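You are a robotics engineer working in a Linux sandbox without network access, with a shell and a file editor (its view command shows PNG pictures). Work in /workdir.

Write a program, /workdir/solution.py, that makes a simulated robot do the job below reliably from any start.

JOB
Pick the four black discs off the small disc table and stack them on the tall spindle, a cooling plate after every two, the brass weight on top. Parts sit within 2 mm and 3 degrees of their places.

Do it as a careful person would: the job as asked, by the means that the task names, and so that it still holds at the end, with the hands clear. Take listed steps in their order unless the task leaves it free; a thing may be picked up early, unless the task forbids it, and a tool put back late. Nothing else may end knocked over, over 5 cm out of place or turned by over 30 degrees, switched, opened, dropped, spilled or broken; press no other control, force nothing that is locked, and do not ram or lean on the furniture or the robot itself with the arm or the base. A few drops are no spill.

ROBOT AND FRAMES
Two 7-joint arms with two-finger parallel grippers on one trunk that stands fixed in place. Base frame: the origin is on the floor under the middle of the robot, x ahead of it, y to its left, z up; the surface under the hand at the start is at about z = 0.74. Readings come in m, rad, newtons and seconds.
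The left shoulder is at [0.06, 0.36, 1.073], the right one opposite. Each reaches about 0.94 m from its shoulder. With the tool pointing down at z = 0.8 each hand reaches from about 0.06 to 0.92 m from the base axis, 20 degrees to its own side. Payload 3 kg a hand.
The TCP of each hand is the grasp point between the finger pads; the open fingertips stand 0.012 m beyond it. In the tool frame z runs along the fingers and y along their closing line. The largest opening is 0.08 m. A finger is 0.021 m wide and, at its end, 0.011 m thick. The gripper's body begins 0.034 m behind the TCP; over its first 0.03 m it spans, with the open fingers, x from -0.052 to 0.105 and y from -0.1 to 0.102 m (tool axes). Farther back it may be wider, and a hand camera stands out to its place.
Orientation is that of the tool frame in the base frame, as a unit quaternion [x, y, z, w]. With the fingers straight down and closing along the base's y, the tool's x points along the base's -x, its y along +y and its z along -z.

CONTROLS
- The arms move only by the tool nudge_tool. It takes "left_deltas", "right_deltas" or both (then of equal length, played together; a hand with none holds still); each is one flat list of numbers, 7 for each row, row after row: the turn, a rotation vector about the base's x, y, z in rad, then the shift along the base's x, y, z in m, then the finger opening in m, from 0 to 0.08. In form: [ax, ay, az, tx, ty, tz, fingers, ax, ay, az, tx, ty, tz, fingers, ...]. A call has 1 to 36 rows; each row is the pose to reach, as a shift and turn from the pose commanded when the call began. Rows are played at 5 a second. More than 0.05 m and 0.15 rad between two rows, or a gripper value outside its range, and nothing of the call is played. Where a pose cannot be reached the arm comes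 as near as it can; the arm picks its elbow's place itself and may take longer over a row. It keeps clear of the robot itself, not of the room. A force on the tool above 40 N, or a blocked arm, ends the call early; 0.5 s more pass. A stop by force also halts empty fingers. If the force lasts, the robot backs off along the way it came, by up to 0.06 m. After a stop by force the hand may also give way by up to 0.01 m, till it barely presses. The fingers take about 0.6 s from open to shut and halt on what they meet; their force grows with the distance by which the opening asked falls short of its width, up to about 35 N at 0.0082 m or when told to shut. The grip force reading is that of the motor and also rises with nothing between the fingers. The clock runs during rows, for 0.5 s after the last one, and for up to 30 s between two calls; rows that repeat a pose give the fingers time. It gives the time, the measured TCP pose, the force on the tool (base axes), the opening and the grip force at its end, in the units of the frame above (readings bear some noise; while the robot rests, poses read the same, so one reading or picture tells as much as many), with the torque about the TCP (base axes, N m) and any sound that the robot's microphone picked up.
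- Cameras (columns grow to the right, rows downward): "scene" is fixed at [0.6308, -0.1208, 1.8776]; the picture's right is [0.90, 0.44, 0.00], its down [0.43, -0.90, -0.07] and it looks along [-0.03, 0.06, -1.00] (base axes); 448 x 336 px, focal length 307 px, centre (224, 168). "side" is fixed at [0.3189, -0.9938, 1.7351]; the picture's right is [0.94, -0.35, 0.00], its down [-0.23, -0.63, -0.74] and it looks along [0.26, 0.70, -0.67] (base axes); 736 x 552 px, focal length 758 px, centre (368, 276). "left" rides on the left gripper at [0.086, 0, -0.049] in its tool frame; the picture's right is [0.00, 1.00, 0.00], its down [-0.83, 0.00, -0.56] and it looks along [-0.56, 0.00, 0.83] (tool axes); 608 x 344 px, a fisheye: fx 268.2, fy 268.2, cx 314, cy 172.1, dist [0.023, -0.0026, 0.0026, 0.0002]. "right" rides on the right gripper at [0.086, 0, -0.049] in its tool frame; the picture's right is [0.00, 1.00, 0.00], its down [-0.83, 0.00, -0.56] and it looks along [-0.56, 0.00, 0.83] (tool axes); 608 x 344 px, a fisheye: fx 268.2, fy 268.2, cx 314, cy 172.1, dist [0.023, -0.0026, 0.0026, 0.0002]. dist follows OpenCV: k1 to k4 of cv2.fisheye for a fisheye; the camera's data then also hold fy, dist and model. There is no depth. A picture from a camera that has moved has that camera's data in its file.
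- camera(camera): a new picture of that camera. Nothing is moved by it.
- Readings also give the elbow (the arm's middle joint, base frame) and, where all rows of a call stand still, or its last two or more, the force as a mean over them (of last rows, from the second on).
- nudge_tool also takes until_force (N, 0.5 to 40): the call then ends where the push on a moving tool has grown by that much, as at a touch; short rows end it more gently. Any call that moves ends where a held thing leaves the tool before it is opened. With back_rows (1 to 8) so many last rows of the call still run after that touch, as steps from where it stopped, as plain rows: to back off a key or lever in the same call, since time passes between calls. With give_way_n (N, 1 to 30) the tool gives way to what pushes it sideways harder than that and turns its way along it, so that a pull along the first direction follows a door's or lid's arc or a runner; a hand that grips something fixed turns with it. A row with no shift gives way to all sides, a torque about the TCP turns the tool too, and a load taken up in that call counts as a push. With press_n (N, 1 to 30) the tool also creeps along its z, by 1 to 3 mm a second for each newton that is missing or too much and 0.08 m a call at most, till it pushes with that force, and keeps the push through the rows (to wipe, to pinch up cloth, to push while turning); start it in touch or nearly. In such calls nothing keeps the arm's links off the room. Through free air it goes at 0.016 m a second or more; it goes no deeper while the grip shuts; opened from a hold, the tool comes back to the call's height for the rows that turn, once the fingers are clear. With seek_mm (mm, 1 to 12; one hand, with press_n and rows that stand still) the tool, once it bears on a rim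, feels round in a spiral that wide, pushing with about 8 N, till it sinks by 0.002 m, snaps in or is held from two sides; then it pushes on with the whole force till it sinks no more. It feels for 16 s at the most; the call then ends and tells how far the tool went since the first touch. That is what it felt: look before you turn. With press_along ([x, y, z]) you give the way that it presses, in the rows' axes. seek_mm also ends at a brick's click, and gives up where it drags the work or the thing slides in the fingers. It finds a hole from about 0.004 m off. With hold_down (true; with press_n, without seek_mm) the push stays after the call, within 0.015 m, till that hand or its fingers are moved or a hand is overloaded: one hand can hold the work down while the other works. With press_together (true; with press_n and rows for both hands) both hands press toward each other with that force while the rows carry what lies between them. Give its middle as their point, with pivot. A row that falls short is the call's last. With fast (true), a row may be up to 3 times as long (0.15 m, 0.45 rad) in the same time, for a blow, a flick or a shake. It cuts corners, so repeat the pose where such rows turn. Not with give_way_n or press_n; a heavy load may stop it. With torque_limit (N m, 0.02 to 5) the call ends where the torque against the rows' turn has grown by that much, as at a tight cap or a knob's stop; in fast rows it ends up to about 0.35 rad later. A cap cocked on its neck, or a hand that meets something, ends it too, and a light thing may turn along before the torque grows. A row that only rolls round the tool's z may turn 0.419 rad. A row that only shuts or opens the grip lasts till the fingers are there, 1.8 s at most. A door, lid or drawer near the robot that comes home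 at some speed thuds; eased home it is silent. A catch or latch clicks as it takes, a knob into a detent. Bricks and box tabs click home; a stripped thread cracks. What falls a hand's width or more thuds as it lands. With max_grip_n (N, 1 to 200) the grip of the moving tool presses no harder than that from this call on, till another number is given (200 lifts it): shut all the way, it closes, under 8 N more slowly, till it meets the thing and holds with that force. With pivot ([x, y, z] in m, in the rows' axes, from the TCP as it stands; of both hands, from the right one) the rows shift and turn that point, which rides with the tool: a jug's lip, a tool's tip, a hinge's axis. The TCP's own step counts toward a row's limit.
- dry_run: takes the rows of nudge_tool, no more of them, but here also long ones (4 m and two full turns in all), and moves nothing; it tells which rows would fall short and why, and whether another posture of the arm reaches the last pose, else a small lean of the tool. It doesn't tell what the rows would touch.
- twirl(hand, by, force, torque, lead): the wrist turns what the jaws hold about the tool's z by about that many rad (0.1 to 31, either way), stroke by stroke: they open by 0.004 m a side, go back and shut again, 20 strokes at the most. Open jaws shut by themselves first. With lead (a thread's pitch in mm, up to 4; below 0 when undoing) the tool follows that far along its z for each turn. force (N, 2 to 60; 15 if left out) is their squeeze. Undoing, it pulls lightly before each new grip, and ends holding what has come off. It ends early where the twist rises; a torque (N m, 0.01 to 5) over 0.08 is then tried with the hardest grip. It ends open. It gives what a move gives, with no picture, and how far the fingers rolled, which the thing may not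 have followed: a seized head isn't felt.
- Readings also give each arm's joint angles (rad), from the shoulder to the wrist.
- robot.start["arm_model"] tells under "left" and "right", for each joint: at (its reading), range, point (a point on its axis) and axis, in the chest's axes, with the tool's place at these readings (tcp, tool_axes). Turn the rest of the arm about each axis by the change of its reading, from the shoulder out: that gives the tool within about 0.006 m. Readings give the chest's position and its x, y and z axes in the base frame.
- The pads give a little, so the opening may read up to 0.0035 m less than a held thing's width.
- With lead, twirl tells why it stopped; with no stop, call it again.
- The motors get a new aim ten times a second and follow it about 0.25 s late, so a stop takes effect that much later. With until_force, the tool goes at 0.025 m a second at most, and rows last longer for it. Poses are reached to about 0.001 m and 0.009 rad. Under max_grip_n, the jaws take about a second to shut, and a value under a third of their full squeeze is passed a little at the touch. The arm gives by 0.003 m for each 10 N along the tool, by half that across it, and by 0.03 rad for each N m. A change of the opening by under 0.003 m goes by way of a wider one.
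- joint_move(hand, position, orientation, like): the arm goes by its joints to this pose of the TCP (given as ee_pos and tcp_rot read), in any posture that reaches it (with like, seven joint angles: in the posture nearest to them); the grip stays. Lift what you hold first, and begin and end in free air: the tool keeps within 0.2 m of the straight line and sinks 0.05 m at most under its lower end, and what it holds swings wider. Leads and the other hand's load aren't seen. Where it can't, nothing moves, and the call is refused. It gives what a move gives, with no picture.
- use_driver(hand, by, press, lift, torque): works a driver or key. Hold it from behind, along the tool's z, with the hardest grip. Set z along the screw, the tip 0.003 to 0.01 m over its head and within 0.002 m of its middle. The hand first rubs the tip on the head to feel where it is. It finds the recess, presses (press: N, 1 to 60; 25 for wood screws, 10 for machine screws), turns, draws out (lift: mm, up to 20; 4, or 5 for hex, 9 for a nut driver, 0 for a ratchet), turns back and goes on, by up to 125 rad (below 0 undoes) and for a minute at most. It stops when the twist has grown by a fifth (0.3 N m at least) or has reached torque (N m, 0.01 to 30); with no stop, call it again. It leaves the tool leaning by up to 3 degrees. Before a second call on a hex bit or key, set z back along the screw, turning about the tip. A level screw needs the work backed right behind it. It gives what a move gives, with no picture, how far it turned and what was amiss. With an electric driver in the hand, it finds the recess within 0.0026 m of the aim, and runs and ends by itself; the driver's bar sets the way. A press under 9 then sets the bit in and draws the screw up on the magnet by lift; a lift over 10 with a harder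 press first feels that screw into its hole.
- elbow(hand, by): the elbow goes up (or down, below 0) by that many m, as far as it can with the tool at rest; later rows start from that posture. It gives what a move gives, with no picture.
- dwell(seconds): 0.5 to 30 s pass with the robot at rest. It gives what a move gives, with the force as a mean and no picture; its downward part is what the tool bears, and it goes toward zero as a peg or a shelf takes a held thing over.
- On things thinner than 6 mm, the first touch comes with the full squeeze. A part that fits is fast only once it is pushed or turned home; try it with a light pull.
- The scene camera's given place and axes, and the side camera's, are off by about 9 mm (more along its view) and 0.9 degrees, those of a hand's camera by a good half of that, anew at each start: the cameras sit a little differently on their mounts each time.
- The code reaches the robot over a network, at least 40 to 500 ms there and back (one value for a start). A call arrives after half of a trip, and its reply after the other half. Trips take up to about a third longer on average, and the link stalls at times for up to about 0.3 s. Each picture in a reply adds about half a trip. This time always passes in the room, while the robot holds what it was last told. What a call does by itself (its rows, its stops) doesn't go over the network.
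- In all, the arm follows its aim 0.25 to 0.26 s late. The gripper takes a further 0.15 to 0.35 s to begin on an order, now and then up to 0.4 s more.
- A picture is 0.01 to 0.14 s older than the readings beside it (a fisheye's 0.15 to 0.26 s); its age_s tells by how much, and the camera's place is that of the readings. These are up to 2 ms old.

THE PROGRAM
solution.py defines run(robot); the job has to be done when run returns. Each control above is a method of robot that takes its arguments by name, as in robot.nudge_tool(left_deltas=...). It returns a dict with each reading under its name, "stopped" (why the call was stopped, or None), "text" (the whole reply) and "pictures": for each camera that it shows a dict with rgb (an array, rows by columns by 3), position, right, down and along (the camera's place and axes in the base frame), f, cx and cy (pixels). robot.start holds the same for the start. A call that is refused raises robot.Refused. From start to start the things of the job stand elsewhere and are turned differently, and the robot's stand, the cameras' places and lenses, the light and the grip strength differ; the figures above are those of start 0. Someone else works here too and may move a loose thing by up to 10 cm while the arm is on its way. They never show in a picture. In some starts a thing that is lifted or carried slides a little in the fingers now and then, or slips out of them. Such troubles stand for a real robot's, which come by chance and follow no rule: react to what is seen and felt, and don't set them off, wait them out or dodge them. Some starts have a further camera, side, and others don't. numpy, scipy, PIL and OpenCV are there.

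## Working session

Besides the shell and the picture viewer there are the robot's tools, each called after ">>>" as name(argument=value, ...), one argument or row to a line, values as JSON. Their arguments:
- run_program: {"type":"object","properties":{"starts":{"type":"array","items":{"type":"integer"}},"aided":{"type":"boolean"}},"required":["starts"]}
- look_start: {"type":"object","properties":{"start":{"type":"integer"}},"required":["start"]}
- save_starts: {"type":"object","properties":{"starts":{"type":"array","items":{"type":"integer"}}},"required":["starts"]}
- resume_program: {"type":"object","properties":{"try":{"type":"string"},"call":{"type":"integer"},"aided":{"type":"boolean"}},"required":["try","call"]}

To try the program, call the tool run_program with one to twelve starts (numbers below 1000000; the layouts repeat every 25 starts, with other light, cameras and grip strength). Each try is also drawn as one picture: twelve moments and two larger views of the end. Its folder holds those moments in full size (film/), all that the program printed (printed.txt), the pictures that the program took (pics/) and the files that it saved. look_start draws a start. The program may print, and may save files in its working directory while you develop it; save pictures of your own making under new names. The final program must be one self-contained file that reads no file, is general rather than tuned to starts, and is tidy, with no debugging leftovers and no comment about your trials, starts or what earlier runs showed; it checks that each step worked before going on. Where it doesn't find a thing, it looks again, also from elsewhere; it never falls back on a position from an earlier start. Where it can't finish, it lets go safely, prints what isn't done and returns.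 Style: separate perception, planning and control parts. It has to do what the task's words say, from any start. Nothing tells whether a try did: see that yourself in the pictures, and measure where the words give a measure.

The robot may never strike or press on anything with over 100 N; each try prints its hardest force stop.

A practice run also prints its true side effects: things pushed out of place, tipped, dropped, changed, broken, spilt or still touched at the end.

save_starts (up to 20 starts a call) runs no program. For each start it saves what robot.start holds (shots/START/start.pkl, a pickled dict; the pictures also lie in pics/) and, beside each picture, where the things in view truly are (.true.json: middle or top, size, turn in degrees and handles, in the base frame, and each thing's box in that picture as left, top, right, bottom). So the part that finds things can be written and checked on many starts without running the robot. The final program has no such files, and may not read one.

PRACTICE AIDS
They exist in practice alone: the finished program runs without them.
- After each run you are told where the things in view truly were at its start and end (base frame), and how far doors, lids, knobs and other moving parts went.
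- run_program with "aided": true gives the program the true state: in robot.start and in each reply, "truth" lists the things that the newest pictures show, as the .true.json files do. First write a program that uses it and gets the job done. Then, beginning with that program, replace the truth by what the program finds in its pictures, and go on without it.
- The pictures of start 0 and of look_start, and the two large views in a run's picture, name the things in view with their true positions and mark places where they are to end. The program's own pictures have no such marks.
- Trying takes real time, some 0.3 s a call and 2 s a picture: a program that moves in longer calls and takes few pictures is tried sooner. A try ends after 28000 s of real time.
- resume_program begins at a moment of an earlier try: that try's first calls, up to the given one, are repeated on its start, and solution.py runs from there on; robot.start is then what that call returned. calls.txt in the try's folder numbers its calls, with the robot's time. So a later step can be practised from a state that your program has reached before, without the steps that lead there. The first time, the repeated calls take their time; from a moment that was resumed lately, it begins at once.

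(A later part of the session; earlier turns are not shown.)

```bash
cd /workdir && ls && ls src dev tmp && cat src/0_head.py && cat src/1_perception.py
```

```text
dev
pics
runs
shots
solution.py
src
start0
tmp
dev:
build.sh
ctl.py
geo.py
harness.py
kin.py
lg.sh
mk.sh
sum.py

src:
0_head.py
1_perception.py
2_planning.py
3_rig.py

tmp:
a.py
b.py
card.png
cs.pkl
e1.py
e2.py
e3.py
e4.py
e5.py
e6.py
e7.py
e8.py
e9.py
lay.py
o1
o2
p1.py
plan_test.py
pt.py
s.png
z.png
"""Stack four discs, two cooling plates and the brass weight on the tall spindle.

The flat parts are wider than the gripper opens, so each is pinched at its rim,
threaded onto the spindle nearly level, and then guided down the shaft with its
rim held loosely between the fingers. The weight is taken by its collar from above.
"""
import itertools
import math
from collections import namedtuple
from dataclasses import dataclass, field, replace

import cv2
import numpy as np
from scipy.ndimage import gaussian_filter, map_coordinates
from scipy.optimize import least_squares
from scipy.spatial.transform import Rotation

# Sizes in metres; heights are above the bench top.
Kind = namedtuple("Kind", "name radius thickness")
DISC = Kind("black disc", 0.0875, 0.0017)
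PLATE = Kind("cooling plate", 0.089, 0.003)
ORDER = (DISC, DISC, PLATE, DISC, DISC, PLATE)
HOLE_RADIUS = 0.0185
SHOULDER_RADIUS, SHOULDER_HEIGHT, PEG_RADIUS, PEG_HEIGHT = 0.034, 0.072, 0.014, 0.080
TABLE_RADIUS, TABLE_UNDERSIDE, TABLE_HEIGHT, HUB_RADIUS, HUB_HEIGHT = 0.19, 0.012, 0.026, 0.023, 0.031
BASE_RADIUS, BASE_HEIGHT, PLATFORM_RADIUS, PLATFORM_HEIGHT = 0.072, 0.008, 0.052, 0.034
SHAFT_RADIUS, SHAFT_HEIGHT, TIP_RADIUS, TIP_HEIGHT = 0.0177, 0.088, 0.006, 0.109
FLANGE_RADIUS, FLANGE_HEIGHT, COLLAR_RADIUS, COLLAR_HEIGHT, BORE_RADIUS = 0.04, 0.006, 0.027, 0.034, 0.019
FINGERTIP, MAX_OPENING = 0.012, 0.08
BENCH = 0.74
HANDS = ("left", "right")
SIDE = {"left": 1, "right": -1}
CAMERA_IN_TOOL, CAMERA_LEAN = np.array([0.086, 0.0, -0.049]), 34
UP = np.array([0.0, 0.0, 1.0])


class Failure(Exception):
    """The job cannot go on."""


@dataclass(eq=False)
class Part:
    kind: Kind
    xy: np.ndarray


@dataclass
class World:
    """What is known of the bench and the things on it."""
    spindle: np.ndarray
    table: np.ndarray
    pegs: list
    waiting: list
    weight: np.ndarray = None
    stacked: list = field(default_factory=list)

    @property
    def stack_top(self):
        return BENCH + PLATFORM_HEIGHT + sum(kind.thickness for kind in self.stacked)


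def point(xy, z):
    return np.array([xy[0], xy[1], z])


def direction(degrees):
    return np.array([math.cos(math.radians(degrees)), math.sin(math.radians(degrees)), 0.0])


def rotation_between(before, after):
    return Rotation.from_matrix(after @ before.T).as_rotvec()


def rotation_by(vector):
    return cv2.Rodrigues(np.asarray(vector, float))[0]


# ----------------------------------------------------------------------------
# Perception
# ----------------------------------------------------------------------------

# Standard deviations of a shift (m) and a turn (rad), axis by axis.
READING_SLACK = np.repeat([0.001, 0.006], 3)
MOUNT_SLACK = np.repeat([0.004, 0.01], 3)
FIXED = np.zeros(6)
SLIDING = np.array([0.02, 0.02, 0, 0, 0, 0])
EDGE_CONTRAST = 5.0
RING = np.array([direction(angle) for angle in range(0, 360, 5)])

# The circular edges of each thing, as (radius, bottom, top) above its foot.
SPINDLE_RIMS = ((BASE_RADIUS, 0, BASE_HEIGHT), (PLATFORM_RADIUS, PLATFORM_HEIGHT, PLATFORM_HEIGHT))
TABLE_RIMS = ((TABLE_RADIUS, TABLE_HEIGHT, TABLE_HEIGHT),)
WEIGHT_RIMS = ((FLANGE_RADIUS, 0, FLANGE_HEIGHT), (COLLAR_RADIUS, COLLAR_HEIGHT, COLLAR_HEIGHT),
               (BORE_RADIUS, COLLAR_HEIGHT, COLLAR_HEIGHT))


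@dataclass(eq=False)
class Body:
    """A round thing to be matched with pictures, and how far off its pose may be."""
    rims: tuple
    foot: np.ndarray
    slack: np.ndarray
    axes: np.ndarray = field(default_factory=lambda: np.eye(3))

    def outline(self, eye):
        """Points of the rims as they stand out from there, and the outward direction at each."""
        outward, axis = RING @ self.axes.T, self.axes[:, 2]
        points = []
        for radius, bottom, top in self.rims:
            ring = self.foot + radius * outward
            near = ((eye - ring) * outward).sum(axis=1) > 0
            points.append(ring + np.outer(np.where(near, bottom, top), axis))
        return np.vstack(points), np.tile(outward, (len(self.rims), 1))

    def correct(self, change):
        self.foot, self.axes = self.foot + change[:3], rotation_by(change[3:]) @ self.axes


def flat_body(kind, foot, slack):
    return Body(((kind.radius, 0, kind.thickness),), foot, slack)


class View:
    """A hand camera's picture, with the lens and the pose that it was taken with."""

    def __init__(self, camera, picture, mount):
        self.camera = camera
        self.image = cv2.GaussianBlur(picture["rgb"].astype(np.float32), (0, 0), 0.7)
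        self.focal = np.array([picture["f"], picture["fy"]])
        self.centre = np.array([picture["cx"], picture["cy"]])
        self.distortion = np.r_[picture["dist"][::-1], 1]
        self.position = np.array(picture["position"])
        self.axes = np.column_stack([picture["right"], picture["down"], picture["along"]])
        self.correct(mount)

    def correct(self, change):
        self.position, self.axes = self.position + self.axes @ change[:3], self.axes @ rotation_by(change[3:])

    def project(self, points):
        local = (points - self.position) @ self.axes
        off_axis = np.maximum(np.linalg.norm(local[..., :2], axis=-1, keepdims=True), 1e-9)
        angle = np.arctan2(off_axis, local[..., 2:])
        bent = angle * np.polyval(self.distortion, np.minimum(angle, 1.5) ** 2)
        return self.centre + self.focal * local[..., :2] / off_axis * bent

    def shows(self, pixels):
        """Which pixels lie inside both the picture and the lens's circle."""
        inside = ((pixels > 3) & (pixels < np.array(self.image.shape[1::-1]) - 4)).all(axis=-1)
        return inside & (np.linalg.norm((pixels - self.centre) / self.focal, axis=-1) < 1.08)

    def colours(self, pixels):
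        """The colours at an array of pixels, rows by columns by 2."""
        return cv2.remap(self.image, pixels.astype(np.float32), None, cv2.INTER_CUBIC,
                         borderMode=cv2.BORDER_REPLICATE)

    def match(self, body, reach):
        """Look for an edge within so many pixels of each point of a body's outline.

        Gives the points, how their pixels move across the edge as they shift,
        the distance to the edge, and how much to trust it.
        """
        points, outward = body.outline(self.position)
        pixels = self.project(points)
        slopes = (self.project(points[:, None] + 1e-4 * np.eye(3)) - pixels[:, None]) / 1e-4
        along = np.einsum("ni,nij->nj", np.cross(body.axes[:, 2], outward), slopes)
        across = along[:, ::-1] * (1, -1) / np.linalg.norm(along, axis=1, keepdims=True)
        steps = np.arange(-reach - 0.75, reach + 0.8, 0.25)
        colours = self.colours(pixels[:, None] + steps[:, None] * across[:, None])
        contrast = np.linalg.norm(colours[:, 4:] - colours[:, :-4], axis=2)
        peak = (contrast[:, 1:-1] >= contrast[:, 2:]) & (contrast[:, 1:-1] > contrast[:, :-2])
        contrast, steps = contrast[:, 1:-1] * peak, steps[3:-3]
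        best = (np.sqrt(contrast) * np.exp(-(steps / reach) ** 2)).argmax(axis=1)
        strength = contrast[np.arange(len(best)), best] ** 2
        trust = strength / (strength + EDGE_CONTRAST ** 2) * self.shows(pixels)
        return points, np.einsum("nij,nj->ni", slopes, across), steps[best], trust

    def support(self, body):
        """The share of a body's outline that an edge in the picture follows."""
        _, _, miss, trust = self.match(body, 3)
        return np.mean((np.abs(miss) <= 1) & (trust > 0.6))


def adjust(views, bodies, reaches, mount_slack=FIXED):
    """Move the bodies and the views until the outlines lie on the pictures' edges.

    Gives the correction that all views of a camera share.
    """
    slack = np.concatenate([body.slack for body in bodies] + [READING_SLACK] * len(views)
                           + [mount_slack] * len(HANDS))
    blocks = np.arange(len(slack)).reshape(-1, 6)
    of_body, of_view = dict(zip(bodies, blocks)), dict(zip(views, blocks[len(bodies):]))
    of_camera = dict(zip(HANDS, blocks[-len(HANDS):]))
    total = np.zeros(len(slack))
    for reach in reaches:
        normal, pull = np.eye(len(slack)), -total
        for view, body in itertools.product(views, bodies):
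            points, slope, miss, trust = view.match(body, reach)
            by_view = -np.hstack([slope @ view.axes, np.cross(points - view.position, slope) @ view.axes])
            columns = np.r_[of_body[body], of_view[view], of_camera[view.camera]]
            jacobian = np.hstack([slope, np.cross(points - body.foot, slope), by_view, by_view]) * slack[columns]
            weight = trust / (1 + (3 * miss / reach) ** 2) ** 2 / (0.4 * reach) ** 2
            normal[np.ix_(columns, columns)] += jacobian.T @ (weight[:, None] * jacobian)
            pull[columns] += jacobian.T @ (weight * miss)
        step = np.linalg.solve(normal, pull)
        total += step
        for body in bodies:
            body.correct((step * slack)[of_body[body]])
        for view in views:
            view.correct((step * slack)[of_view[view]] + (step * slack)[of_camera[view.camera]])
    return {camera: (total * slack)[columns] for camera, columns in of_camera.items()}


class Map:
    """Scores for the places of the bench, gathered from several views."""
    CELL = 0.0025

    def __init__(self, views, low, high):
        self.views = views
        ticks = [np.arange(a, b, self.CELL) for a, b in zip(low, high)]
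        self.places = np.stack(np.meshgrid(*ticks, indexing="ij"), axis=-1)

    def _from_above(self, view, height):
        pixels = view.project(np.dstack([self.places, np.full(self.places.shape[:2], BENCH + height)]))
        return view.colours(pixels), view.shows(pixels).astype(np.float32)

    def _offsets(self, radius):
        cells = math.ceil(radius / self.CELL) + 4
        x, y = np.mgrid[-cells:cells + 1, -cells:cells + 1] * self.CELL
        return np.hypot(x, y), np.arctan2(y, x)

    def rings(self, radius, height):
        """How well the edges round each place run along a level circle."""
        distance, angle = self._offsets(radius)
        band = np.exp(-0.5 * ((distance - radius) / 0.003) ** 2)
        band /= band.sum()
        cosines, sines, seen = np.zeros((3, *self.places.shape[:2]), np.float32)
        for view in self.views:
            image, shown = self._from_above(view, height)
            by_x, by_y = np.gradient(image, axis=(0, 1))
            scale = shown / ((by_x ** 2 + by_y ** 2).sum(axis=2) + EDGE_CONTRAST ** 2)
            cosines += (by_x ** 2 - by_y ** 2).sum(axis=2) * scale
            sines += 2 * (by_x * by_y).sum(axis=2) * scale
            seen += shown
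        score = cv2.filter2D(cosines, -1, band * np.cos(2 * angle)) + cv2.filter2D(sines, -1, band * np.sin(2 * angle))
        return score / np.maximum(cv2.filter2D(seen, -1, band), 0.6 * len(self.views))

    def brass(self):
        """How much yellower the weight's outline is than its surroundings, if it stood at each place."""
        distance, _ = self._offsets(0.06)
        inside, around = distance < COLLAR_RADIUS + 0.005, (distance > 0.05) & (distance < 0.06)
        yellow = np.zeros(self.places.shape[:2], np.float32)
        for view in self.views:
            image, shown = self._from_above(view, COLLAR_HEIGHT / 2)
            yellow += shown * yellowness(image)
        return cv2.filter2D(yellow, -1, inside / inside.sum() - around / around.sum()) / len(self.views)

    def away_from(self, xy, distance):
        return np.linalg.norm(self.places - xy, axis=2) > distance

    def peaks(self, score, count, apart):
        """The best places with their scores, no two nearer to each other than given."""
        found = []
        for _ in range(count):
            best = np.unravel_index(score.argmax(), score.shape)
            found.append((self.places[best], score[best]))
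            score = np.where(self.away_from(self.places[best], apart), score, -1)
        return found


def yellowness(colours):
    red, green, blue = np.moveaxis(colours, -1, 0)
    return np.clip(((np.minimum(red, 1.5 * green) - blue) / (red + 25) - 0.45) / 0.25, 0, 1)


def brightness(views, body):
    """The typical brightness of a flat part's face."""
    face = body.foot + np.array([radius * RING for radius in (0.05, 0.06, 0.07)]) @ body.axes.T
    values = []
    for view in views:
        pixels = view.project(face)
        values.append(view.colours(pixels).mean(axis=2)[view.shows(pixels)])
    return np.median(np.concatenate(values))
```

```bash
cd /workdir && cat src/2_planning.py
```

```text
# ----------------------------------------------------------------------------
# Planning
# ----------------------------------------------------------------------------

Pose = namedtuple("Pose", "position axes opening")
CARRY_HEIGHT, SWING_HEIGHT = BENCH + 0.21, BENCH + 0.29
PICK_PITCH, THREAD_PITCH = 51, 10
MIN_CLEARANCE = 0.004
MIN_JOINT_MARGIN = 0.12


def interpolate(a, b, count):
    """The poses that lead from a to b in equal steps, b included."""
    turn = rotation_between(a.axes, b.axes)
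    return [Pose(a.position + f * (b.position - a.position), rotation_by(f * turn) @ a.axes,
                 a.opening + f * (b.opening - a.opening)) for f in np.arange(1, count + 1) / count]


def subdivide(poses, step, turn):
    """The path through the poses, without the first, in steps no longer than those given."""
    path = []
    for a, b in zip(poses, poses[1:]):
        count = max(np.linalg.norm(b.position - a.position) / step,
                    np.linalg.norm(rotation_between(a.axes, b.axes)) / turn, 1)
        path += interpolate(a, b, math.ceil(count - 1e-6))
    return path


def is_near(a, b, distance, angle):
    return (np.linalg.norm(a.position - b.position) < distance
            and np.linalg.norm(rotation_between(a.axes, b.axes)) < angle)


def shifted(pose, by):
    return pose._replace(position=pose.position + by)


def at_height(pose, z):
    return pose._replace(position=point(pose.position, z))


def upright_axes(heading, pitch=90):
    """Tool axes with the fingers closing horizontally, pitched down from the heading."""
    z = direction(heading) * math.cos(math.radians(pitch)) - UP * math.sin(math.radians(pitch))
    y = direction(heading + 90)
    return np.column_stack([np.cross(y, z), y, z])


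def viewpoint(target, heading, elevation, distance):
    """The pose from which a hand's camera looks along a heading and down at a target."""
    axes = upright_axes(heading, elevation + CAMERA_LEAN)
    sight = upright_axes(heading, elevation)[:, 2]
    return Pose(target - distance * sight - axes @ CAMERA_IN_TOOL, axes, MAX_OPENING)


def post(hand, xy):
    """Where a hand watches a place on the bench from its own side, out of the other's way."""
    return viewpoint(point(xy, BENCH + 0.05), -80 * SIDE[hand], 45, 0.55)


def survey_poses(hand, middle):
    """Views of the bench from well-spread directions, which also reveal how the camera is mounted."""
    side = SIDE[hand]
    return [viewpoint(point(middle + (ahead, side * across), BENCH + 0.05), side * heading, elevation, distance)
            for ahead, across, heading, elevation, distance in (
                (0, 0.2, 0, 70, 0.44), (0, 0.26, 40, 60, 0.38), (0, 0.12, -45, 60, 0.38), (0, 0.05, -95, 60, 0.44))]


class Kinematics:
    """One arm's joints, from the robot's own description of them."""

    def __init__(self, start, hand):
        model = start["arm_model"][hand]
        origin, chest = np.array(start["chest position"]), np.array(start["chest axes"]).T
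        self.reference = np.array(model["at"])
        self.low, self.high = np.array(model["range"]).T
        self.points = origin + np.array(model["point"]) @ chest.T
        self.axes = np.array(model["axis"]) @ chest.T
        self.axes /= np.linalg.norm(self.axes, axis=1)[:, None]
        self.tcp = origin + chest @ model["tcp"]
        self.tool = Rotation.from_matrix(chest @ np.array(model["tool_axes"]).T).as_matrix()

    def forward(self, joints):
        """TCP, tool axes, and a point and the direction of each joint's axis."""
        turn, shift = np.eye(3), np.zeros(3)
        points, axes = np.empty((7, 3)), np.empty((7, 3))
        for i, angle in enumerate(joints - self.reference):
            points[i], axes[i] = turn @ self.points[i] + shift, turn @ self.axes[i]
            turn = turn @ rotation_by(angle * self.axes[i])
            shift = points[i] - turn @ self.points[i]
        return turn @ self.tcp + shift, turn @ self.tool, points, axes

    def margin(self, joints):
        return min((joints - self.low).min(), (self.high - joints).min())

    def solve(self, pose, joints, settle=25):
        """Joint angles for a pose, found from those given and away from the limits; or None."""
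        joints = np.array(joints, float)
        for step in range(settle + 15):
            position, axes, points, joint_axes = self.forward(joints)
            turn = cv2.Rodrigues(pose.axes @ axes.T)[0].ravel()
            error = np.r_[pose.position - position, 0.3 * turn]
            if step >= settle and np.abs(error).max() < 2e-4:
                return joints
            jacobian = np.vstack([np.cross(joint_axes, position - points).T, 0.3 * joint_axes.T])
            change = jacobian.T @ np.linalg.solve(jacobian @ jacobian.T + 1e-4 * np.eye(6), error)
            if step < settle:
                push = (joints - self.low + 0.1) ** -3.0 - (self.high - joints + 0.1) ** -3.0
                push[2] -= 4 * joints[2]
                free = np.linalg.svd(jacobian)[2][-1]
                change += free * np.clip(0.03 * free @ push, -0.1, 0.1)
            joints = np.clip(joints + change / max(1, np.abs(change).max() / 0.4), self.low, self.high)
        return None

    def postures(self, pose):
        """Elbow-up solutions with the wrist bent either way, the freest first."""
        found = []
        offset = pose.position - self.points[0]
        swing = math.atan2(offset[1], offset[0]) * np.sign(self.axes[0, 2])
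        middle = (self.low[6] + self.high[6]) / 2
        for bend, roll in itertools.product((-1.5, 1.5), (-1.5, 1.5)):
            joints = self.solve(pose, [swing, 0.5, 0, 2.0, bend, 1.0, middle + roll])
            if joints is None or self.forward(joints)[2][3, 2] < self.points[0, 2] + 0.05:
                continue
            if all(np.abs(joints - other).max() > 0.7 for other in found):
                found.append(joints)
        return sorted(found, key=self.margin, reverse=True)

    def upright_posture(self, pose):
        """The plain solution for a hand that points down; or None."""
        offset = pose.position - self.points[0]
        swing = math.atan2(offset[1], offset[0]) * np.sign(self.axes[0, 2])
        return self.solve(pose, [swing, 0.2, 0, 2.0, 0, 1.0, (self.low[6] + self.high[6]) / 2])

    def follow(self, poses, joints):
        """Joint angles along a path that begins near those given; None if it breaks off."""
        track = []
        for pose in poses:
            joints = self.solve(pose, joints, settle=3)
            if joints is None or self.margin(joints) < MIN_JOINT_MARGIN:
                return None
            track.append(joints)
        return track

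    def wrist_spheres(self, joints):
        """Centres and radii of spheres that enclose the wrist and the forearm."""
        _, axes, points, joint_axes = self.forward(joints)
        elbow, wrist = points[3], points[4]
        back = wrist + np.outer([-0.05, 0.05], joint_axes[5])
        last = points[6] + axes[:, 2] * ((wrist - points[6]) @ axes[:, 2])
        centres = np.vstack([back, last + np.outer([-0.03, 0.02, 0.07], axes[:, 2]),
                             wrist + np.outer([0.25, 0.5], elbow - wrist)])
        return centres, np.array([0.062, 0.062, 0.055, 0.055, 0.055, 0.1, 0.08])


def box_points(low, high, spacing):
    """Points on the surface of a box."""
    ticks = [np.linspace(a, b, math.ceil((b - a) / spacing) + 1) for a, b in zip(low, high)]
    grid = np.array(list(itertools.product(*ticks)))
    return grid[(np.isclose(grid, low) | np.isclose(grid, high)).any(axis=1)]


HAND_POINTS = np.vstack([
    box_points((-0.032, -0.102, -0.1), (0.032, 0.102, -0.034), 0.022),
    box_points((-0.035, -0.106, -0.165), (0.035, 0.106, -0.1), 0.04),
    box_points((0.066, -0.022, -0.08), (0.108, 0.022, -0.028), 0.026),
    box_points((0.03, -0.01, -0.11), (0.075, 0.01, -0.06), 0.026)])
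FINGER_POINTS = np.array([(x, y, z) for x in (-0.0105, 0.0105) for y, z in (
    (0, FINGERTIP), (0.011, FINGERTIP), (0.013, -0.006), (0.02, -0.02), (0.026, -0.034))])


def obstacles(world, without=None):
    """The things on the bench as upright cylinders: rows of x, y, radius, bottom, top."""
    rows = [(*world.table, TABLE_RADIUS, TABLE_UNDERSIDE, TABLE_HEIGHT),
            (*world.table, HUB_RADIUS, 0, HUB_HEIGHT),
            (*world.spindle, BASE_RADIUS, 0, BASE_HEIGHT),
            (*world.spindle, PLATFORM_RADIUS, 0, PLATFORM_HEIGHT),
            (*world.spindle, SHAFT_RADIUS, 0, TIP_HEIGHT)]
    rows += [(*(world.spindle + (0, side * 0.08)), 0.014, 0, BASE_HEIGHT) for side in (-1, 1)]
    for peg in world.pegs:
        rows += [(*peg, SHOULDER_RADIUS, SHOULDER_HEIGHT - 0.012, SHOULDER_HEIGHT),
                 (*peg, HOLE_RADIUS, 0, PEG_HEIGHT)]
    rows += [(*part.xy, part.kind.radius, SHOULDER_HEIGHT, SHOULDER_HEIGHT + part.kind.thickness)
             for part in world.waiting if part is not without]
    if world.stacked and without != "stack":
        rows.append((*world.spindle, PLATE.radius, PLATFORM_HEIGHT, world.stack_top - BENCH))
    if world.weight is not None and without != "weight":
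        rows += [(*world.weight, FLANGE_RADIUS, 0, FLANGE_HEIGHT),
                 (*world.weight, COLLAR_RADIUS, 0, COLLAR_HEIGHT)]
    return np.array(rows) + (0, 0, 0, BENCH, BENCH)


def distances(points, cylinders, slack=0.005):
    """Distance from each point to the nearest cylinder, whose radius is widened by the slack."""
    x, y, radius, bottom, top = cylinders.T
    across = np.hypot(points[:, :1] - x, points[:, 1:2] - y) - radius - slack
    above = np.maximum(points[:, 2:] - top, bottom - points[:, 2:])
    outside = np.hypot(np.maximum(across, 0), np.maximum(above, 0))
    return (outside + np.minimum(np.maximum(across, above), 0)).min(axis=1)


def hand_clearance(poses, cylinders, slack=0.005):
    """Least distance between the cylinders and the hand on its way through the poses."""
    points = []
    for pose in [poses[0]] + subdivide(poses, 0.02, 0.2):
        finger = FINGER_POINTS + (0, pose.opening / 2, 0)
        points.append(np.vstack([HAND_POINTS, finger, finger * (1, -1, 1)]) @ pose.axes.T + pose.position)
    points = np.vstack(points)
    points = points[points[:, 2] < cylinders[:, 4].max() + 0.03]
    return min(distances(points, cylinders, slack).min(initial=1.0), 0.03)


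def arm_clearance(kinematics, track, cylinders):
    centres, radii = map(np.concatenate, zip(*map(kinematics.wrist_spheres, track)))
    return (np.minimum(distances(centres, cylinders), centres[:, 2] - BENCH) - radii).min()


@dataclass
class RimGrip:
    """A hand that points at a flat part's middle, with one finger above its rim and one below."""
    kind: Kind
    xy: np.ndarray
    heading: float
    side: int

    def pose(self, pitch, opening, inside, z, finger, along):
        """The pose that puts a point of a finger's pad at a height, so far inside the rim.

        finger is 1 for the upper one and -1 for the lower; along is measured from the TCP.
        """
        forward, tilt = direction(self.heading), math.radians(pitch)
        tool_z = forward * math.cos(tilt) - UP * math.sin(tilt)
        upward = forward * math.sin(tilt) + UP * math.cos(tilt)
        axes = np.column_stack([np.cross(self.side * upward, tool_z), self.side * upward, tool_z])
        target = point(self.xy, z) - (self.kind.radius - inside) * forward
        return Pose(target - finger * opening / 2 * upward - along * tool_z, axes, opening)

    def reaching(self):
        """Poses above the rim, beside it and around it, steep enough to clear the disc table."""
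        beside, around = (self.pose(PICK_PITCH, 0.048, inside, BENCH + SHOULDER_HEIGHT - 0.004, -1, -0.008)
                          for inside in (-0.026, 0))
        return [at_height(beside, CARRY_HEIGHT), beside, around]

    def lifting(self):
        """Poses that ease the pinched part off its peg and raise it."""
        free = self.pose(24, 0, 0.016, BENCH + SHOULDER_HEIGHT + 0.055, 1, 0)
        return [free, at_height(free, CARRY_HEIGHT)]

    def threading(self, centre_in_tool=None):
        """Poses that hold the part high above the spindle, over its tip and on its shaft."""
        pose = self.pose(THREAD_PITCH, 0, 0, 0, 1, 0)
        if centre_in_tool is None:
            centre_in_tool = np.array([0, 0, self.kind.radius - 0.014])
        pose = pose._replace(position=point(self.xy, 0) - pose.axes @ centre_in_tool)
        return [at_height(pose, CARRY_HEIGHT), shifted(pose, UP * (BENCH + TIP_HEIGHT + 0.015)),
                at_height(pose, BENCH + 0.098)]

    def lowering(self, top):
        """Poses that guide the loose rim down onto a stack, slip off it and smooth it down."""
        steps = ((30, 0.02, 0.022, BENCH + 0.085), (50, 0.024, 0.025, top + 0.026),
                 (52, 0.024, 0.013, top + 0.02), (54, 0.024, 0.013, top + self.kind.thickness + 0.006))
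        return [self.pose(pitch, opening, inside, z, 1, FINGERTIP) for pitch, opening, inside, z in steps]

    def leaving(self, top):
        clear = self.pose(50, 0.024, -0.015, top + 0.035, 1, FINGERTIP)
        return [clear, at_height(clear, SWING_HEIGHT)]

    def picking(self):
        reaching = self.reaching()
        return [at_height(reaching[0], SWING_HEIGHT), *reaching, reaching[-1]._replace(opening=0), *self.lifting()]

    def placing(self, top):
        return self.threading() + self.lowering(top) + self.leaving(top)


Transfer = namedtuple("Transfer", "hand part source target posture")


def facing(kinematics, xy):
    offset = xy - kinematics.points[0, :2]
    return math.degrees(math.atan2(offset[1], offset[0]))


def grip_options(kinematics, grip, bend, path_of, cylinders, count=3):
    """The best headings to one side of the arm's own direction, as (score, grip, posture)."""
    clear = []
    for turn in range(14, 100, 6):
        turned = replace(grip, heading=facing(kinematics, grip.xy) + bend * turn)
        if abs(turned.heading) < 100:
            clearance = hand_clearance(path_of(turned), cylinders)
            if clearance >= MIN_CLEARANCE:
                clear.append((min(clearance, 0.015) / 0.015 - abs(turn - 55) / 150, turned))
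    options = []
    for score, turned in sorted(clear, key=lambda option: -option[0]):
        path = path_of(turned)
        for posture in kinematics.postures(path[0]):
            margin = kinematics_margin(kinematics, path, posture, cylinders)
            if margin:
                options.append((score + min(margin, 0.5) / 0.5, turned, posture))
                break
        if len(options) == count:
            break
    return options


def kinematics_margin(kinematics, path, posture, cylinders):
    """How far the joints stay from their limits along a path; 0 if the arm cannot follow it freely."""
    track = kinematics.follow(subdivide(path, 0.08, 0.3), posture)
    if not track or arm_clearance(kinematics, track, cylinders) < 0:
        return 0
    return min(map(kinematics.margin, track))


def plan_transfers(world, kind, arms):
    """Yield ways to bring a waiting part of this kind to the spindle, the nearer arm's best first."""
    parts = [part for part in world.waiting if part.kind is kind]
    middle = np.mean([part.xy for part in parts], axis=0)
    top = world.stack_top
    for hand in nearest_first(arms, middle):
        kinematics, candidates = arms[hand], []
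        for side, bend in itertools.product((1, -1), (1, -1)):
            targets = grip_options(kinematics, RimGrip(kind, world.spindle, 0, side), bend,
                                   lambda grip: grip.placing(top), obstacles(world, "stack"))
            for part in parts if targets else []:
                sources = grip_options(kinematics, RimGrip(kind, part.xy, 0, side), bend,
                                       RimGrip.picking, obstacles(world, part))
                candidates += [(min(a, b) + 0.3 * (a + b) - part.xy[0], Transfer(hand, part, source, target, posture))
                               for (a, source, posture), (b, target, _) in itertools.product(sources, targets)]
        for _, transfer in sorted(candidates, key=lambda candidate: -candidate[0]):
            path = transfer.source.picking() + transfer.target.placing(top)
            if kinematics_margin(kinematics, path, transfer.posture, obstacles(world, transfer.part)):
                yield transfer


def nearest_first(arms, xy):
    return sorted(arms, key=lambda hand: np.linalg.norm(xy - arms[hand].points[0, :2]))


WEIGHT_GRIP_HEIGHT = COLLAR_HEIGHT - 0.001
WEIGHT_POINTS = np.array([point(radius * direction(angle), z - WEIGHT_GRIP_HEIGHT)
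                          for angle in range(0, 360, 12)
                          for radius, z in ((FLANGE_RADIUS, FLANGE_HEIGHT), (COLLAR_RADIUS, COLLAR_HEIGHT / 2),
                                            (COLLAR_RADIUS, COLLAR_HEIGHT))])
WeightPick = namedtuple("WeightPick", "hand reaching lifting posture")


def ways_out(world):
    """Lifts and sideways shifts after which the weight can rise past whatever overhangs its flange.

    They come as (clearance, lift, shift), the best first.
    """
    cylinders, start = obstacles(world, "weight"), point(world.weight, BENCH + WEIGHT_GRIP_HEIGHT)

    def clearance(a, b):
        points = np.vstack([WEIGHT_POINTS + start + place for place in np.linspace(a, b, 16)])
        return distances(points, cylinders, slack=0).min()

    shifts = [length * direction(angle) for length in (0.02, 0.035, 0.05) for angle in range(0, 360, 20)]
    ways = []
    for lift, shift in itertools.product((0.003 * UP, 0.018 * UP), [np.zeros(3)] + shifts):
        sliding = min(clearance(lift + shift / 4, lift + shift), clearance(0.003 * UP, lift))
        rising = clearance(lift + shift, shift + 0.1 * UP)
        ways.append((min(sliding + 0.006, rising, 0.008) - 0.02 * np.linalg.norm(shift), lift, shift))
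    return sorted(ways, key=lambda way: -way[0])[:8]


def weight_threading(world, axes, grip_offset):
    """Poses with the weight high above the spindle, over its tip and down on the stack.

    grip_offset leads from the middle of the weight's foot to the TCP.
    """
    return [Pose(point(world.spindle, z) + grip_offset, axes, 0)
            for z in (CARRY_HEIGHT - WEIGHT_GRIP_HEIGHT, BENCH + TIP_HEIGHT + 0.012, world.stack_top)]


def plan_weight_picks(world, arms):
    """Yield ways to take the weight by its collar from above, the nearer arm's best first."""
    cylinders, ways = obstacles(world, "weight"), ways_out(world)
    grips = []
    for heading in range(-180, 180, 10):
        around = Pose(point(world.weight, BENCH + WEIGHT_GRIP_HEIGHT), upright_axes(heading), 0.072)
        reaching = [at_height(around, SWING_HEIGHT), at_height(around, BENCH + 0.14), around]
        room = hand_clearance(reaching[1:], cylinders, slack=0)
        if room < 0.002:
            continue
        options = []
        for clearance, lift, shift in ways:
            raised = shifted(around, lift)._replace(opening=2 * COLLAR_RADIUS)
            lifting = [raised, shifted(raised, shift), at_height(shifted(raised, shift), CARRY_HEIGHT)]
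            score = min(room, hand_clearance(lifting, cylinders, slack=0), clearance + 0.012)
            options.append((score + clearance, heading, reaching, [pose._replace(opening=0) for pose in lifting]))
        grips.append(max(options, key=lambda option: option[0]))
    for hand in nearest_first(arms, world.weight):
        kinematics = arms[hand]
        for _, _, reaching, lifting in sorted(grips, key=lambda grip: abs(grip[1]) * 5e-5 - grip[0])[:12]:
            posture = kinematics.upright_posture(reaching[0])
            path = reaching + lifting + weight_threading(world, reaching[0].axes, WEIGHT_GRIP_HEIGHT * UP)
            if posture is not None and kinematics_margin(kinematics, path, posture, cylinders):
                yield WeightPick(hand, reaching, lifting, posture)
```

```bash
cd /workdir && cat src/3_rig.py && cat tmp/e6.py && cat dev/harness.py dev/build.sh dev/sum.py tmp/pt.py tmp/p1.py
```

```text
# ----------------------------------------------------------------------------
# Control
# ----------------------------------------------------------------------------

class Rig:
    """The robot's controls, with the pose that each hand was last told to take."""

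    def __init__(self, robot):
        self.robot, self.reading = robot, robot.start
        self.arms = {hand: Kinematics(robot.start, hand) for hand in HANDS}
        self.aim = {hand: self.pose(hand) for hand in HANDS}

    def pose(self, hand):
        return Pose(np.array(self.reading[f"{hand}_ee_pos"]),
                    Rotation.from_quat(self.reading[f"{hand}_tcp_rot"]).as_matrix(),
                    min(self.reading[f"{hand}_opening"], MAX_OPENING))

    def joints(self, hand):
        return np.array(self.reading[f"{hand}_joint angles"])

    def force(self, hand):
        return np.array(self.reading[f"{hand}_contact_force"])

    def grip_force(self, hand):
        return self.reading[f"{hand}_finger_force"]

    def _deltas(self, hand, poses):
        start = self.aim[hand]
        return {f"{hand}_deltas": [
            float(value) for pose in poses
            for value in (*rotation_between(start.axes, pose.axes), *(pose.position - start.position),
                          np.clip(pose.opening, 0, MAX_OPENING))]}

    def move(self, hand, poses, step=0.04, turn=0.12, **limits):
        """Go through the poses in straight lines; False if the hand is stopped or falls short."""
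        path = subdivide([self.aim[hand], *poses], step, turn)
        for first in range(0, len(path), 24):
            rows = path[first:first + 24]
            self.reading = self.robot.nudge_tool(**self._deltas(hand, rows), **limits)
            reached = self.pose(hand)
            if self.reading["stopped"] or not is_near(reached, rows[-1], 0.012, 0.1):
                self._resume_from(hand, reached, rows)
                return False
            self.aim[hand] = rows[-1]
        return True

    def _resume_from(self, hand, reached, rows):
        """After a touch the robot holds the nearest pose of its path, after other stops the one reached."""
        nearest = min(subdivide([self.aim[hand], *rows], 0.0003, 0.005), key=lambda pose: (
            np.linalg.norm(pose.position - reached.position)
            + 0.05 * np.linalg.norm(rotation_between(pose.axes, reached.axes))))
        on_path = "row's line" in (self.reading["stopped"] or "")
        self.aim[hand] = nearest if on_path else reached._replace(opening=nearest.opening)

    def set_fingers(self, hand, opening):
        return self.move(hand, [self.aim[hand]._replace(opening=opening)])

    def can_follow(self, hand, poses):
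        """Whether the robot expects to reach all these poses from where it stands."""
        return not self.robot.dry_run(**self._deltas(hand, poses)).get(f"{hand} hand would fall short")

    def swing(self, hand, pose, posture):
        """Go by the joints to a pose in free air; False if the robot finds no way."""
        try:
            self.reading = self.robot.joint_move(
                hand=hand, position=pose.position.tolist(), like=posture.tolist(),
                orientation=Rotation.from_matrix(pose.axes).as_quat().tolist())
        except self.robot.Refused:
            return False
        arrived = not self.reading["stopped"] and is_near(self.pose(hand), pose, 0.012, 0.1)
        self.aim[hand] = (pose if arrived else self.pose(hand))._replace(opening=self.aim[hand].opening)
        return arrived

    def picture(self, camera):
        self.reading = {**self.reading, **self.robot.camera(camera=camera)}
        return self.reading["pictures"][camera]


def travel(rig, hand, pose):
    if rig.aim[hand].position[2] < SWING_HEIGHT - 0.01: rig.move(hand, [at_height(rig.aim[hand], SWING_HEIGHT)])
    q = rig.arms[hand].upright_posture(pose)
    if q is None or not rig.swing(hand, pose, q): log('TRAVEL FAILED', hand, pose.position, q)
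def snap(spy, rig, hand, tag):
    pic = rig.picture(hand); SH.append((tag, hand, pic, spy.truth, rig.aim[hand], dict(rig.aim)))
SH = []
def run(robot):
    try: job(robot)
    except Exception: log(_tb.format_exc())
    _pickle.dump([(a, b, c, d, tuple(e), {k: tuple(v) for k, v in f.items()}) for a, b, c, d, e, f in SH], open('snaps.pkl', 'wb'))
def job(robot):
    spy = Spy(robot); rig = Rig(spy)
    T = {}
    def note():
        for t in spy.truth: T[(t['name'], tuple(t['centre']))] = t
    for hand in HANDS:
        for pose in survey_poses(hand, np.array([0.68, 0])):
            travel(rig, hand, pose); snap(spy, rig, hand, 'survey'); note()
        travel(rig, hand, post(hand, np.array([0.58, -0.1])))
    spy.truth = list(T.values()); w = true_world(spy)
    def posts():
        for hand in HANDS:
            if not is_near(rig.aim[hand], post(hand, w.spindle), 0.005, 0.02): travel(rig, hand, post(hand, w.spindle))
        for hand in HANDS:
            snap(spy, rig, hand, 'post%d' % len(w.stacked)); weight()
    def weight():
        t = spy.near(np.zeros(2), 'brass')
        if t: w.weight = np.array(t['centre'][:2])
    for kind in ORDER:
        posts()
        for t in plan_transfers(w, kind, rig.arms):
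            h = t.hand; pk = t.source.picking()
            log('---', t.part.n, h, t.source.side, round(t.source.heading), round(t.target.heading))
            if rig.swing(h, pk[0], t.posture) and rig.can_follow(h, pk[1:] + t.target.placing(w.stack_top)): break
        else: log('NO PLAN'); return
        other = 'left' if h == 'right' else 'right'
        reach = t.source.reaching()
        rig.move(h, [at_height(reach[0], BENCH + 0.13)]); rig.move(h, reach[1:], until_force=8)
        rig.set_fingers(h, 0)
        free, up = t.source.lifting()
        rig.move(h, [free], step=0.012, turn=0.09); w.waiting.remove(t.part)
        th = t.target.threading(); rig.move(h, [up, th[0], th[1]], step=0.03)
        snap(spy, rig, other, 'held%d' % len(w.stacked)); weight(); me = rig.aim[h]
        off = me.axes.T @ (np.array(spy.near(me.position + 0.07 * me.axes[:, 2])['centre']) - me.position)
        if np.linalg.norm(off) > 0.1: log('LOST'); rig.set_fingers(h, 0.04); posts(); return
        th = t.target.threading(off)
        rig.move(h, th[1:2]); rig.move(h, th[2:], until_force=6)
        rig.set_fingers(h, 0.012)
        rig.move(h, t.target.lowering(w.stack_top), step=0.008, turn=0.1, until_force=12)
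        rig.move(h, t.target.leaving(w.stack_top)); w.stacked.append(kind)
    posts()
    for p in plan_weight_picks(w, rig.arms):
        h = p.hand
        if rig.swing(h, p.reaching[0], p.posture) and rig.can_follow(h, p.reaching[1:] + p.lifting): break
    else: log('NO PLAN'); return
    rig.move(h, p.reaching[1:2]); snap(spy, rig, h, 'wabove')
    rig.move(h, p.reaching[2:], until_force=6); snap(spy, rig, h, 'waround'); rig.set_fingers(h, 0)
    rig.move(h, p.lifting[:2], until_force=15); rig.move(h, p.lifting[2:], step=0.02)
    th = weight_threading(w, p.reaching[0].axes, WEIGHT_GRIP_HEIGHT * UP)
    rig.move(h, th[:2], step=0.03); snap(spy, rig, h, 'wheld'); snap(spy, rig, 'left' if h == 'right' else 'right', 'wheld')
    t = spy.near(np.zeros(2), 'brass'); off = rig.aim[h].position - np.array(t['centre']) + (0, 0, 0.017)
    th = weight_threading(w, p.reaching[0].axes, off + (0.003, 0, 0)); rig.move(h, th[1:2])
    goal = th[2]
    for k in range(8):
        f0 = rig.force(h)
        if rig.move(h, [shifted(goal, -0.002 * UP)], until_force=6) or rig.aim[h].position[2] < goal.position[2] + 0.002: break
        push = (rig.force(h) - f0) * (1, 1, 0); d = push / np.linalg.norm(push) * 0.0012
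        goal = shifted(goal, d); rig.move(h, [shifted(rig.aim[h], d)])
    rig.set_fingers(h, 0.075); rig.move(h, [at_height(rig.aim[h], SWING_HEIGHT)])
    w.stacked.append(None); posts()

# ======== development harness ========
import builtins, time as _time, pickle as _pickle, traceback as _tb
np.set_printoptions(precision=4, suppress=True, linewidth=220)
_LOG = open('log.txt', 'w')
def log(*a): builtins.print(*a, file=_LOG, flush=True)
def _f(v, k=3): return '(' + ' '.join(('%.' + str(k) + 'f') % x for x in v) + ')'
class Spy:
    def __init__(s, robot):
        s._r = robot; s.start = robot.start; s.Refused = robot.Refused; s.n = 0; s.truth = robot.start.get('truth'); s.last = robot.start; s.w = None
    def near(s, p, word=''):
        ts = [t for t in s.truth or [] if word in t['name']]
        return min(ts, key=lambda t: np.linalg.norm(np.array(t['centre'])[:len(p)] - p)) if ts else None
    def __getattr__(s, name):
        def call(**kw):
            s.n += 1
            try: r = getattr(s._r, name)(**kw)
            except s._r.Refused as e:
                log(s.n, name, 'REFUSED', str(e)[:300]); raise
            if r.get('truth'): s.truth = r['truth']
            if 'left_ee_pos' in r: s.last = r
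            h = kw.get('hand') or ('left' if 'left_deltas' in kw else 'right')
            if name == 'camera': log(s.n, 'cam', kw['camera'])
            elif name == 'dry_run':
                bad = {k: v for k, v in r.items() if 'short' in k}
                log(s.n, 'dry', h, str(bad)[:300])
            else:
                p = np.array(r[h + '_ee_pos']); R = Rotation.from_quat(r[h + '_tcp_rot']).as_matrix()
                line = '%d %s%s t%.0f %s p%.0f F%s o%.1f g%.0f' % (s.n, h[0], name[0], r['time'], _f(p), -np.degrees(np.arcsin(np.clip(R[2, 2], -1, 1))), _f(r[h + '_contact_force'], 0), 1e3 * r[h + '_opening'], r[h + '_finger_force'])
                t = s.near(p + 0.06 * R[:, 2])
                if t and np.linalg.norm(np.array(t['centre']) - p) < 0.15:
                    line += ' |%s %s t%s in%s' % (t['name'][:5], _f(t['centre']), t['tilt'], _f(1e3 * R.T @ (np.array(t['centre']) - p), 0))
                if r.get('stopped'): line += ' STOP ' + r['stopped'][:110]
                for l in r['text'].split('\n'):
                    if not l.startswith(('stops so', 'stopped', 'time', 'left_', 'right_', 'chest', 'taken', 'left joints', 'right joints')) and l.strip(): line += ' >>' + l[:200]
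                log(line)
            t = s.near(np.zeros(2), 'brass')
            if t:
                w = np.array(t['centre'])
                if s.w is not None and np.linalg.norm(w - s.w) > 0.01 and abs(w[2] - 0.757) < 0.002 and abs(s.w[2] - 0.757) < 0.002: log('   WEIGHT MOVED', s.w, w)
                s.w = w
            return r
        return call
def true_world(spy):
    T = spy.truth
    D = sorted([np.array(t['centre'][:2]) for t in T if t['name'] == 'black disc'], key=tuple); P = sorted([np.array(t['centre'][:2]) for t in T if 'plate' in t['name']], key=tuple)
    W = [np.array(t['centre'][:2]) for t in T if 'brass' in t['name']]
    parts = [Part(DISC, d) for d in D] + [Part(PLATE, p) for p in P]
    for p, n in zip(parts, 'BADCFE'): p.n = n
    return World(D[0] + (-.0005, -.222), np.mean(D, 0), D + P, parts, W[0] if W else None)
#!/bin/bash
cd /workdir; cat src/0_head.py $(ls src/[1-9]*.py) "$@" > solution.py
import sys,re,glob
for d in sys.argv[1:]:
    print('==',d)
    try: L=open(d+'/log.txt').read().split('\n')
    except Exception as e: print(e); continue
    cur=''
    for l in L:
        m=re.search(r' o([\d.]+) g(\d+) \|(\w+).* in\((\S+) (\S+) (\S+)\)',l)
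        if l.startswith('---'): print(cur); cur=l[4:]+': '
        elif m and int(m[2])>2 or m and float(m[1])<11: cur+=' %s/%s/%s'%(m[1],m[2],m[6])+('(x%s)'%m[4] if abs(int(m[4]))>4 else '')
        if re.search('WEIGHT|FAIL|LOST|NO PLAN|REFUSED|Error|>>|short|passed its|left the tool|blocked',l): cur+='\n      '+l[:260]+'\n'
    print(cur)
import sys,glob,pickle,time
exec(open('src/0_head.py').read()+open('src/1_perception.py').read())
np.set_printoptions(precision=4,suppress=True,linewidth=200)
from PIL import Image
def snaps(d): return pickle.load(open(d+'/snaps.pkl','rb'))
RUNS=[d for d in sorted(glob.glob('runs/*')) if glob.glob(d+'/snaps.pkl')]
def truth_of(S,tag='survey'):
    T={(t['name'],tuple(t['centre'])) for s in S if s[0]==tag for t in s[3]}
    g=lambda w:sorted([np.array(c) for n,c in T if w in n],key=tuple)
    return g('black'),g('plate'),g('brass')
def overlay(v,bodies,centre,half=40,k=6):
    c=v.project(centre).astype(int); im=cv2.getRectSubPix(v.image.clip(0,255).astype(np.uint8),(2*half+1,2*half+1),(float(c[0]),float(c[1])))
    im=cv2.resize(im,None,fx=k,fy=k,interpolation=cv2.INTER_CUBIC)
    for b in bodies:
        for p in (v.project(b.outline(v.position)[0])-c+half+0.5)*k-0.5: cv2.circle(im,(int(round(p[0])),int(round(p[1]))),1,(255,0,255),-1)
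    return im
def sheet(ims,cols,path='tmp/s.png'):
    h=max(i.shape[0] for i in ims); w=max(i.shape[1] for i in ims); S=np.zeros((h*-(-len(ims)//cols),w*cols,3),np.uint8)
    for k,i in enumerate(ims): S[k//cols*h:k//cols*h+i.shape[0],k%cols*w:k%cols*w+i.shape[1]]=i
    Image.fromarray(S).save(path)
exec(open('tmp/pt.py').read())
for d in RUNS:
    S=snaps(d); V=[View(s[1],s[2],FIXED) for s in S if s[0]=='survey']; D,P,W=truth_of(S); t0=time.time()
    M=Map(V,(0.25,-0.75),(1.05,0.75)); pk=M.peaks(M.rings(0.088,0.074),8,0.1)
    err=[min(np.linalg.norm(p-t[:2]) for t in D+P) for p,_ in pk[:6]]
    B=[flat_body(DISC,point(p,0.812),SLIDING) for p,_ in pk[:6]]
    br=[brightness(V,b) for b in B]
    for b,k in zip(B,np.argsort(np.argsort(br))):
        if k>3: b.rims=((PLATE.radius,0,PLATE.thickness),)
    m=adjust(V,B,(12,10,8,6,4,3,2,2),MOUNT_SLACK)
    e2=np.array([min((b.foot[:2]-t[:2] for t in D+P),key=np.linalg.norm) for b in B])*1e3
    sp=M.peaks(M.rings(BASE_RADIUS,0.006)+M.rings(PLATFORM_RADIUS,PLATFORM_HEIGHT),2,0.03); w=M.peaks(M.brass(),2,0.06)
    print(d[5:],'sc',np.round([s for _,s in pk],2)[[0,5,6]],'e%.0f'%(1e3*max(err)),np.sort(br).astype(int)[[3,4]],'mean',e2.mean(0).round(1),'sd',e2.std(0).round(1),'sup %.2f'%min(np.sort([v.support(b) for v in V])[-3:].mean() for b in B),
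      'sp',np.round((sp[0][0]-D[0][:2]+(0,.222))*1e3),np.round([s for _,s in sp],2),'w',np.round((w[0][0]-W[0][:2])*1e3),np.round([s for _,s in w],2),'%.1fs'%(time.time()-t0))
```

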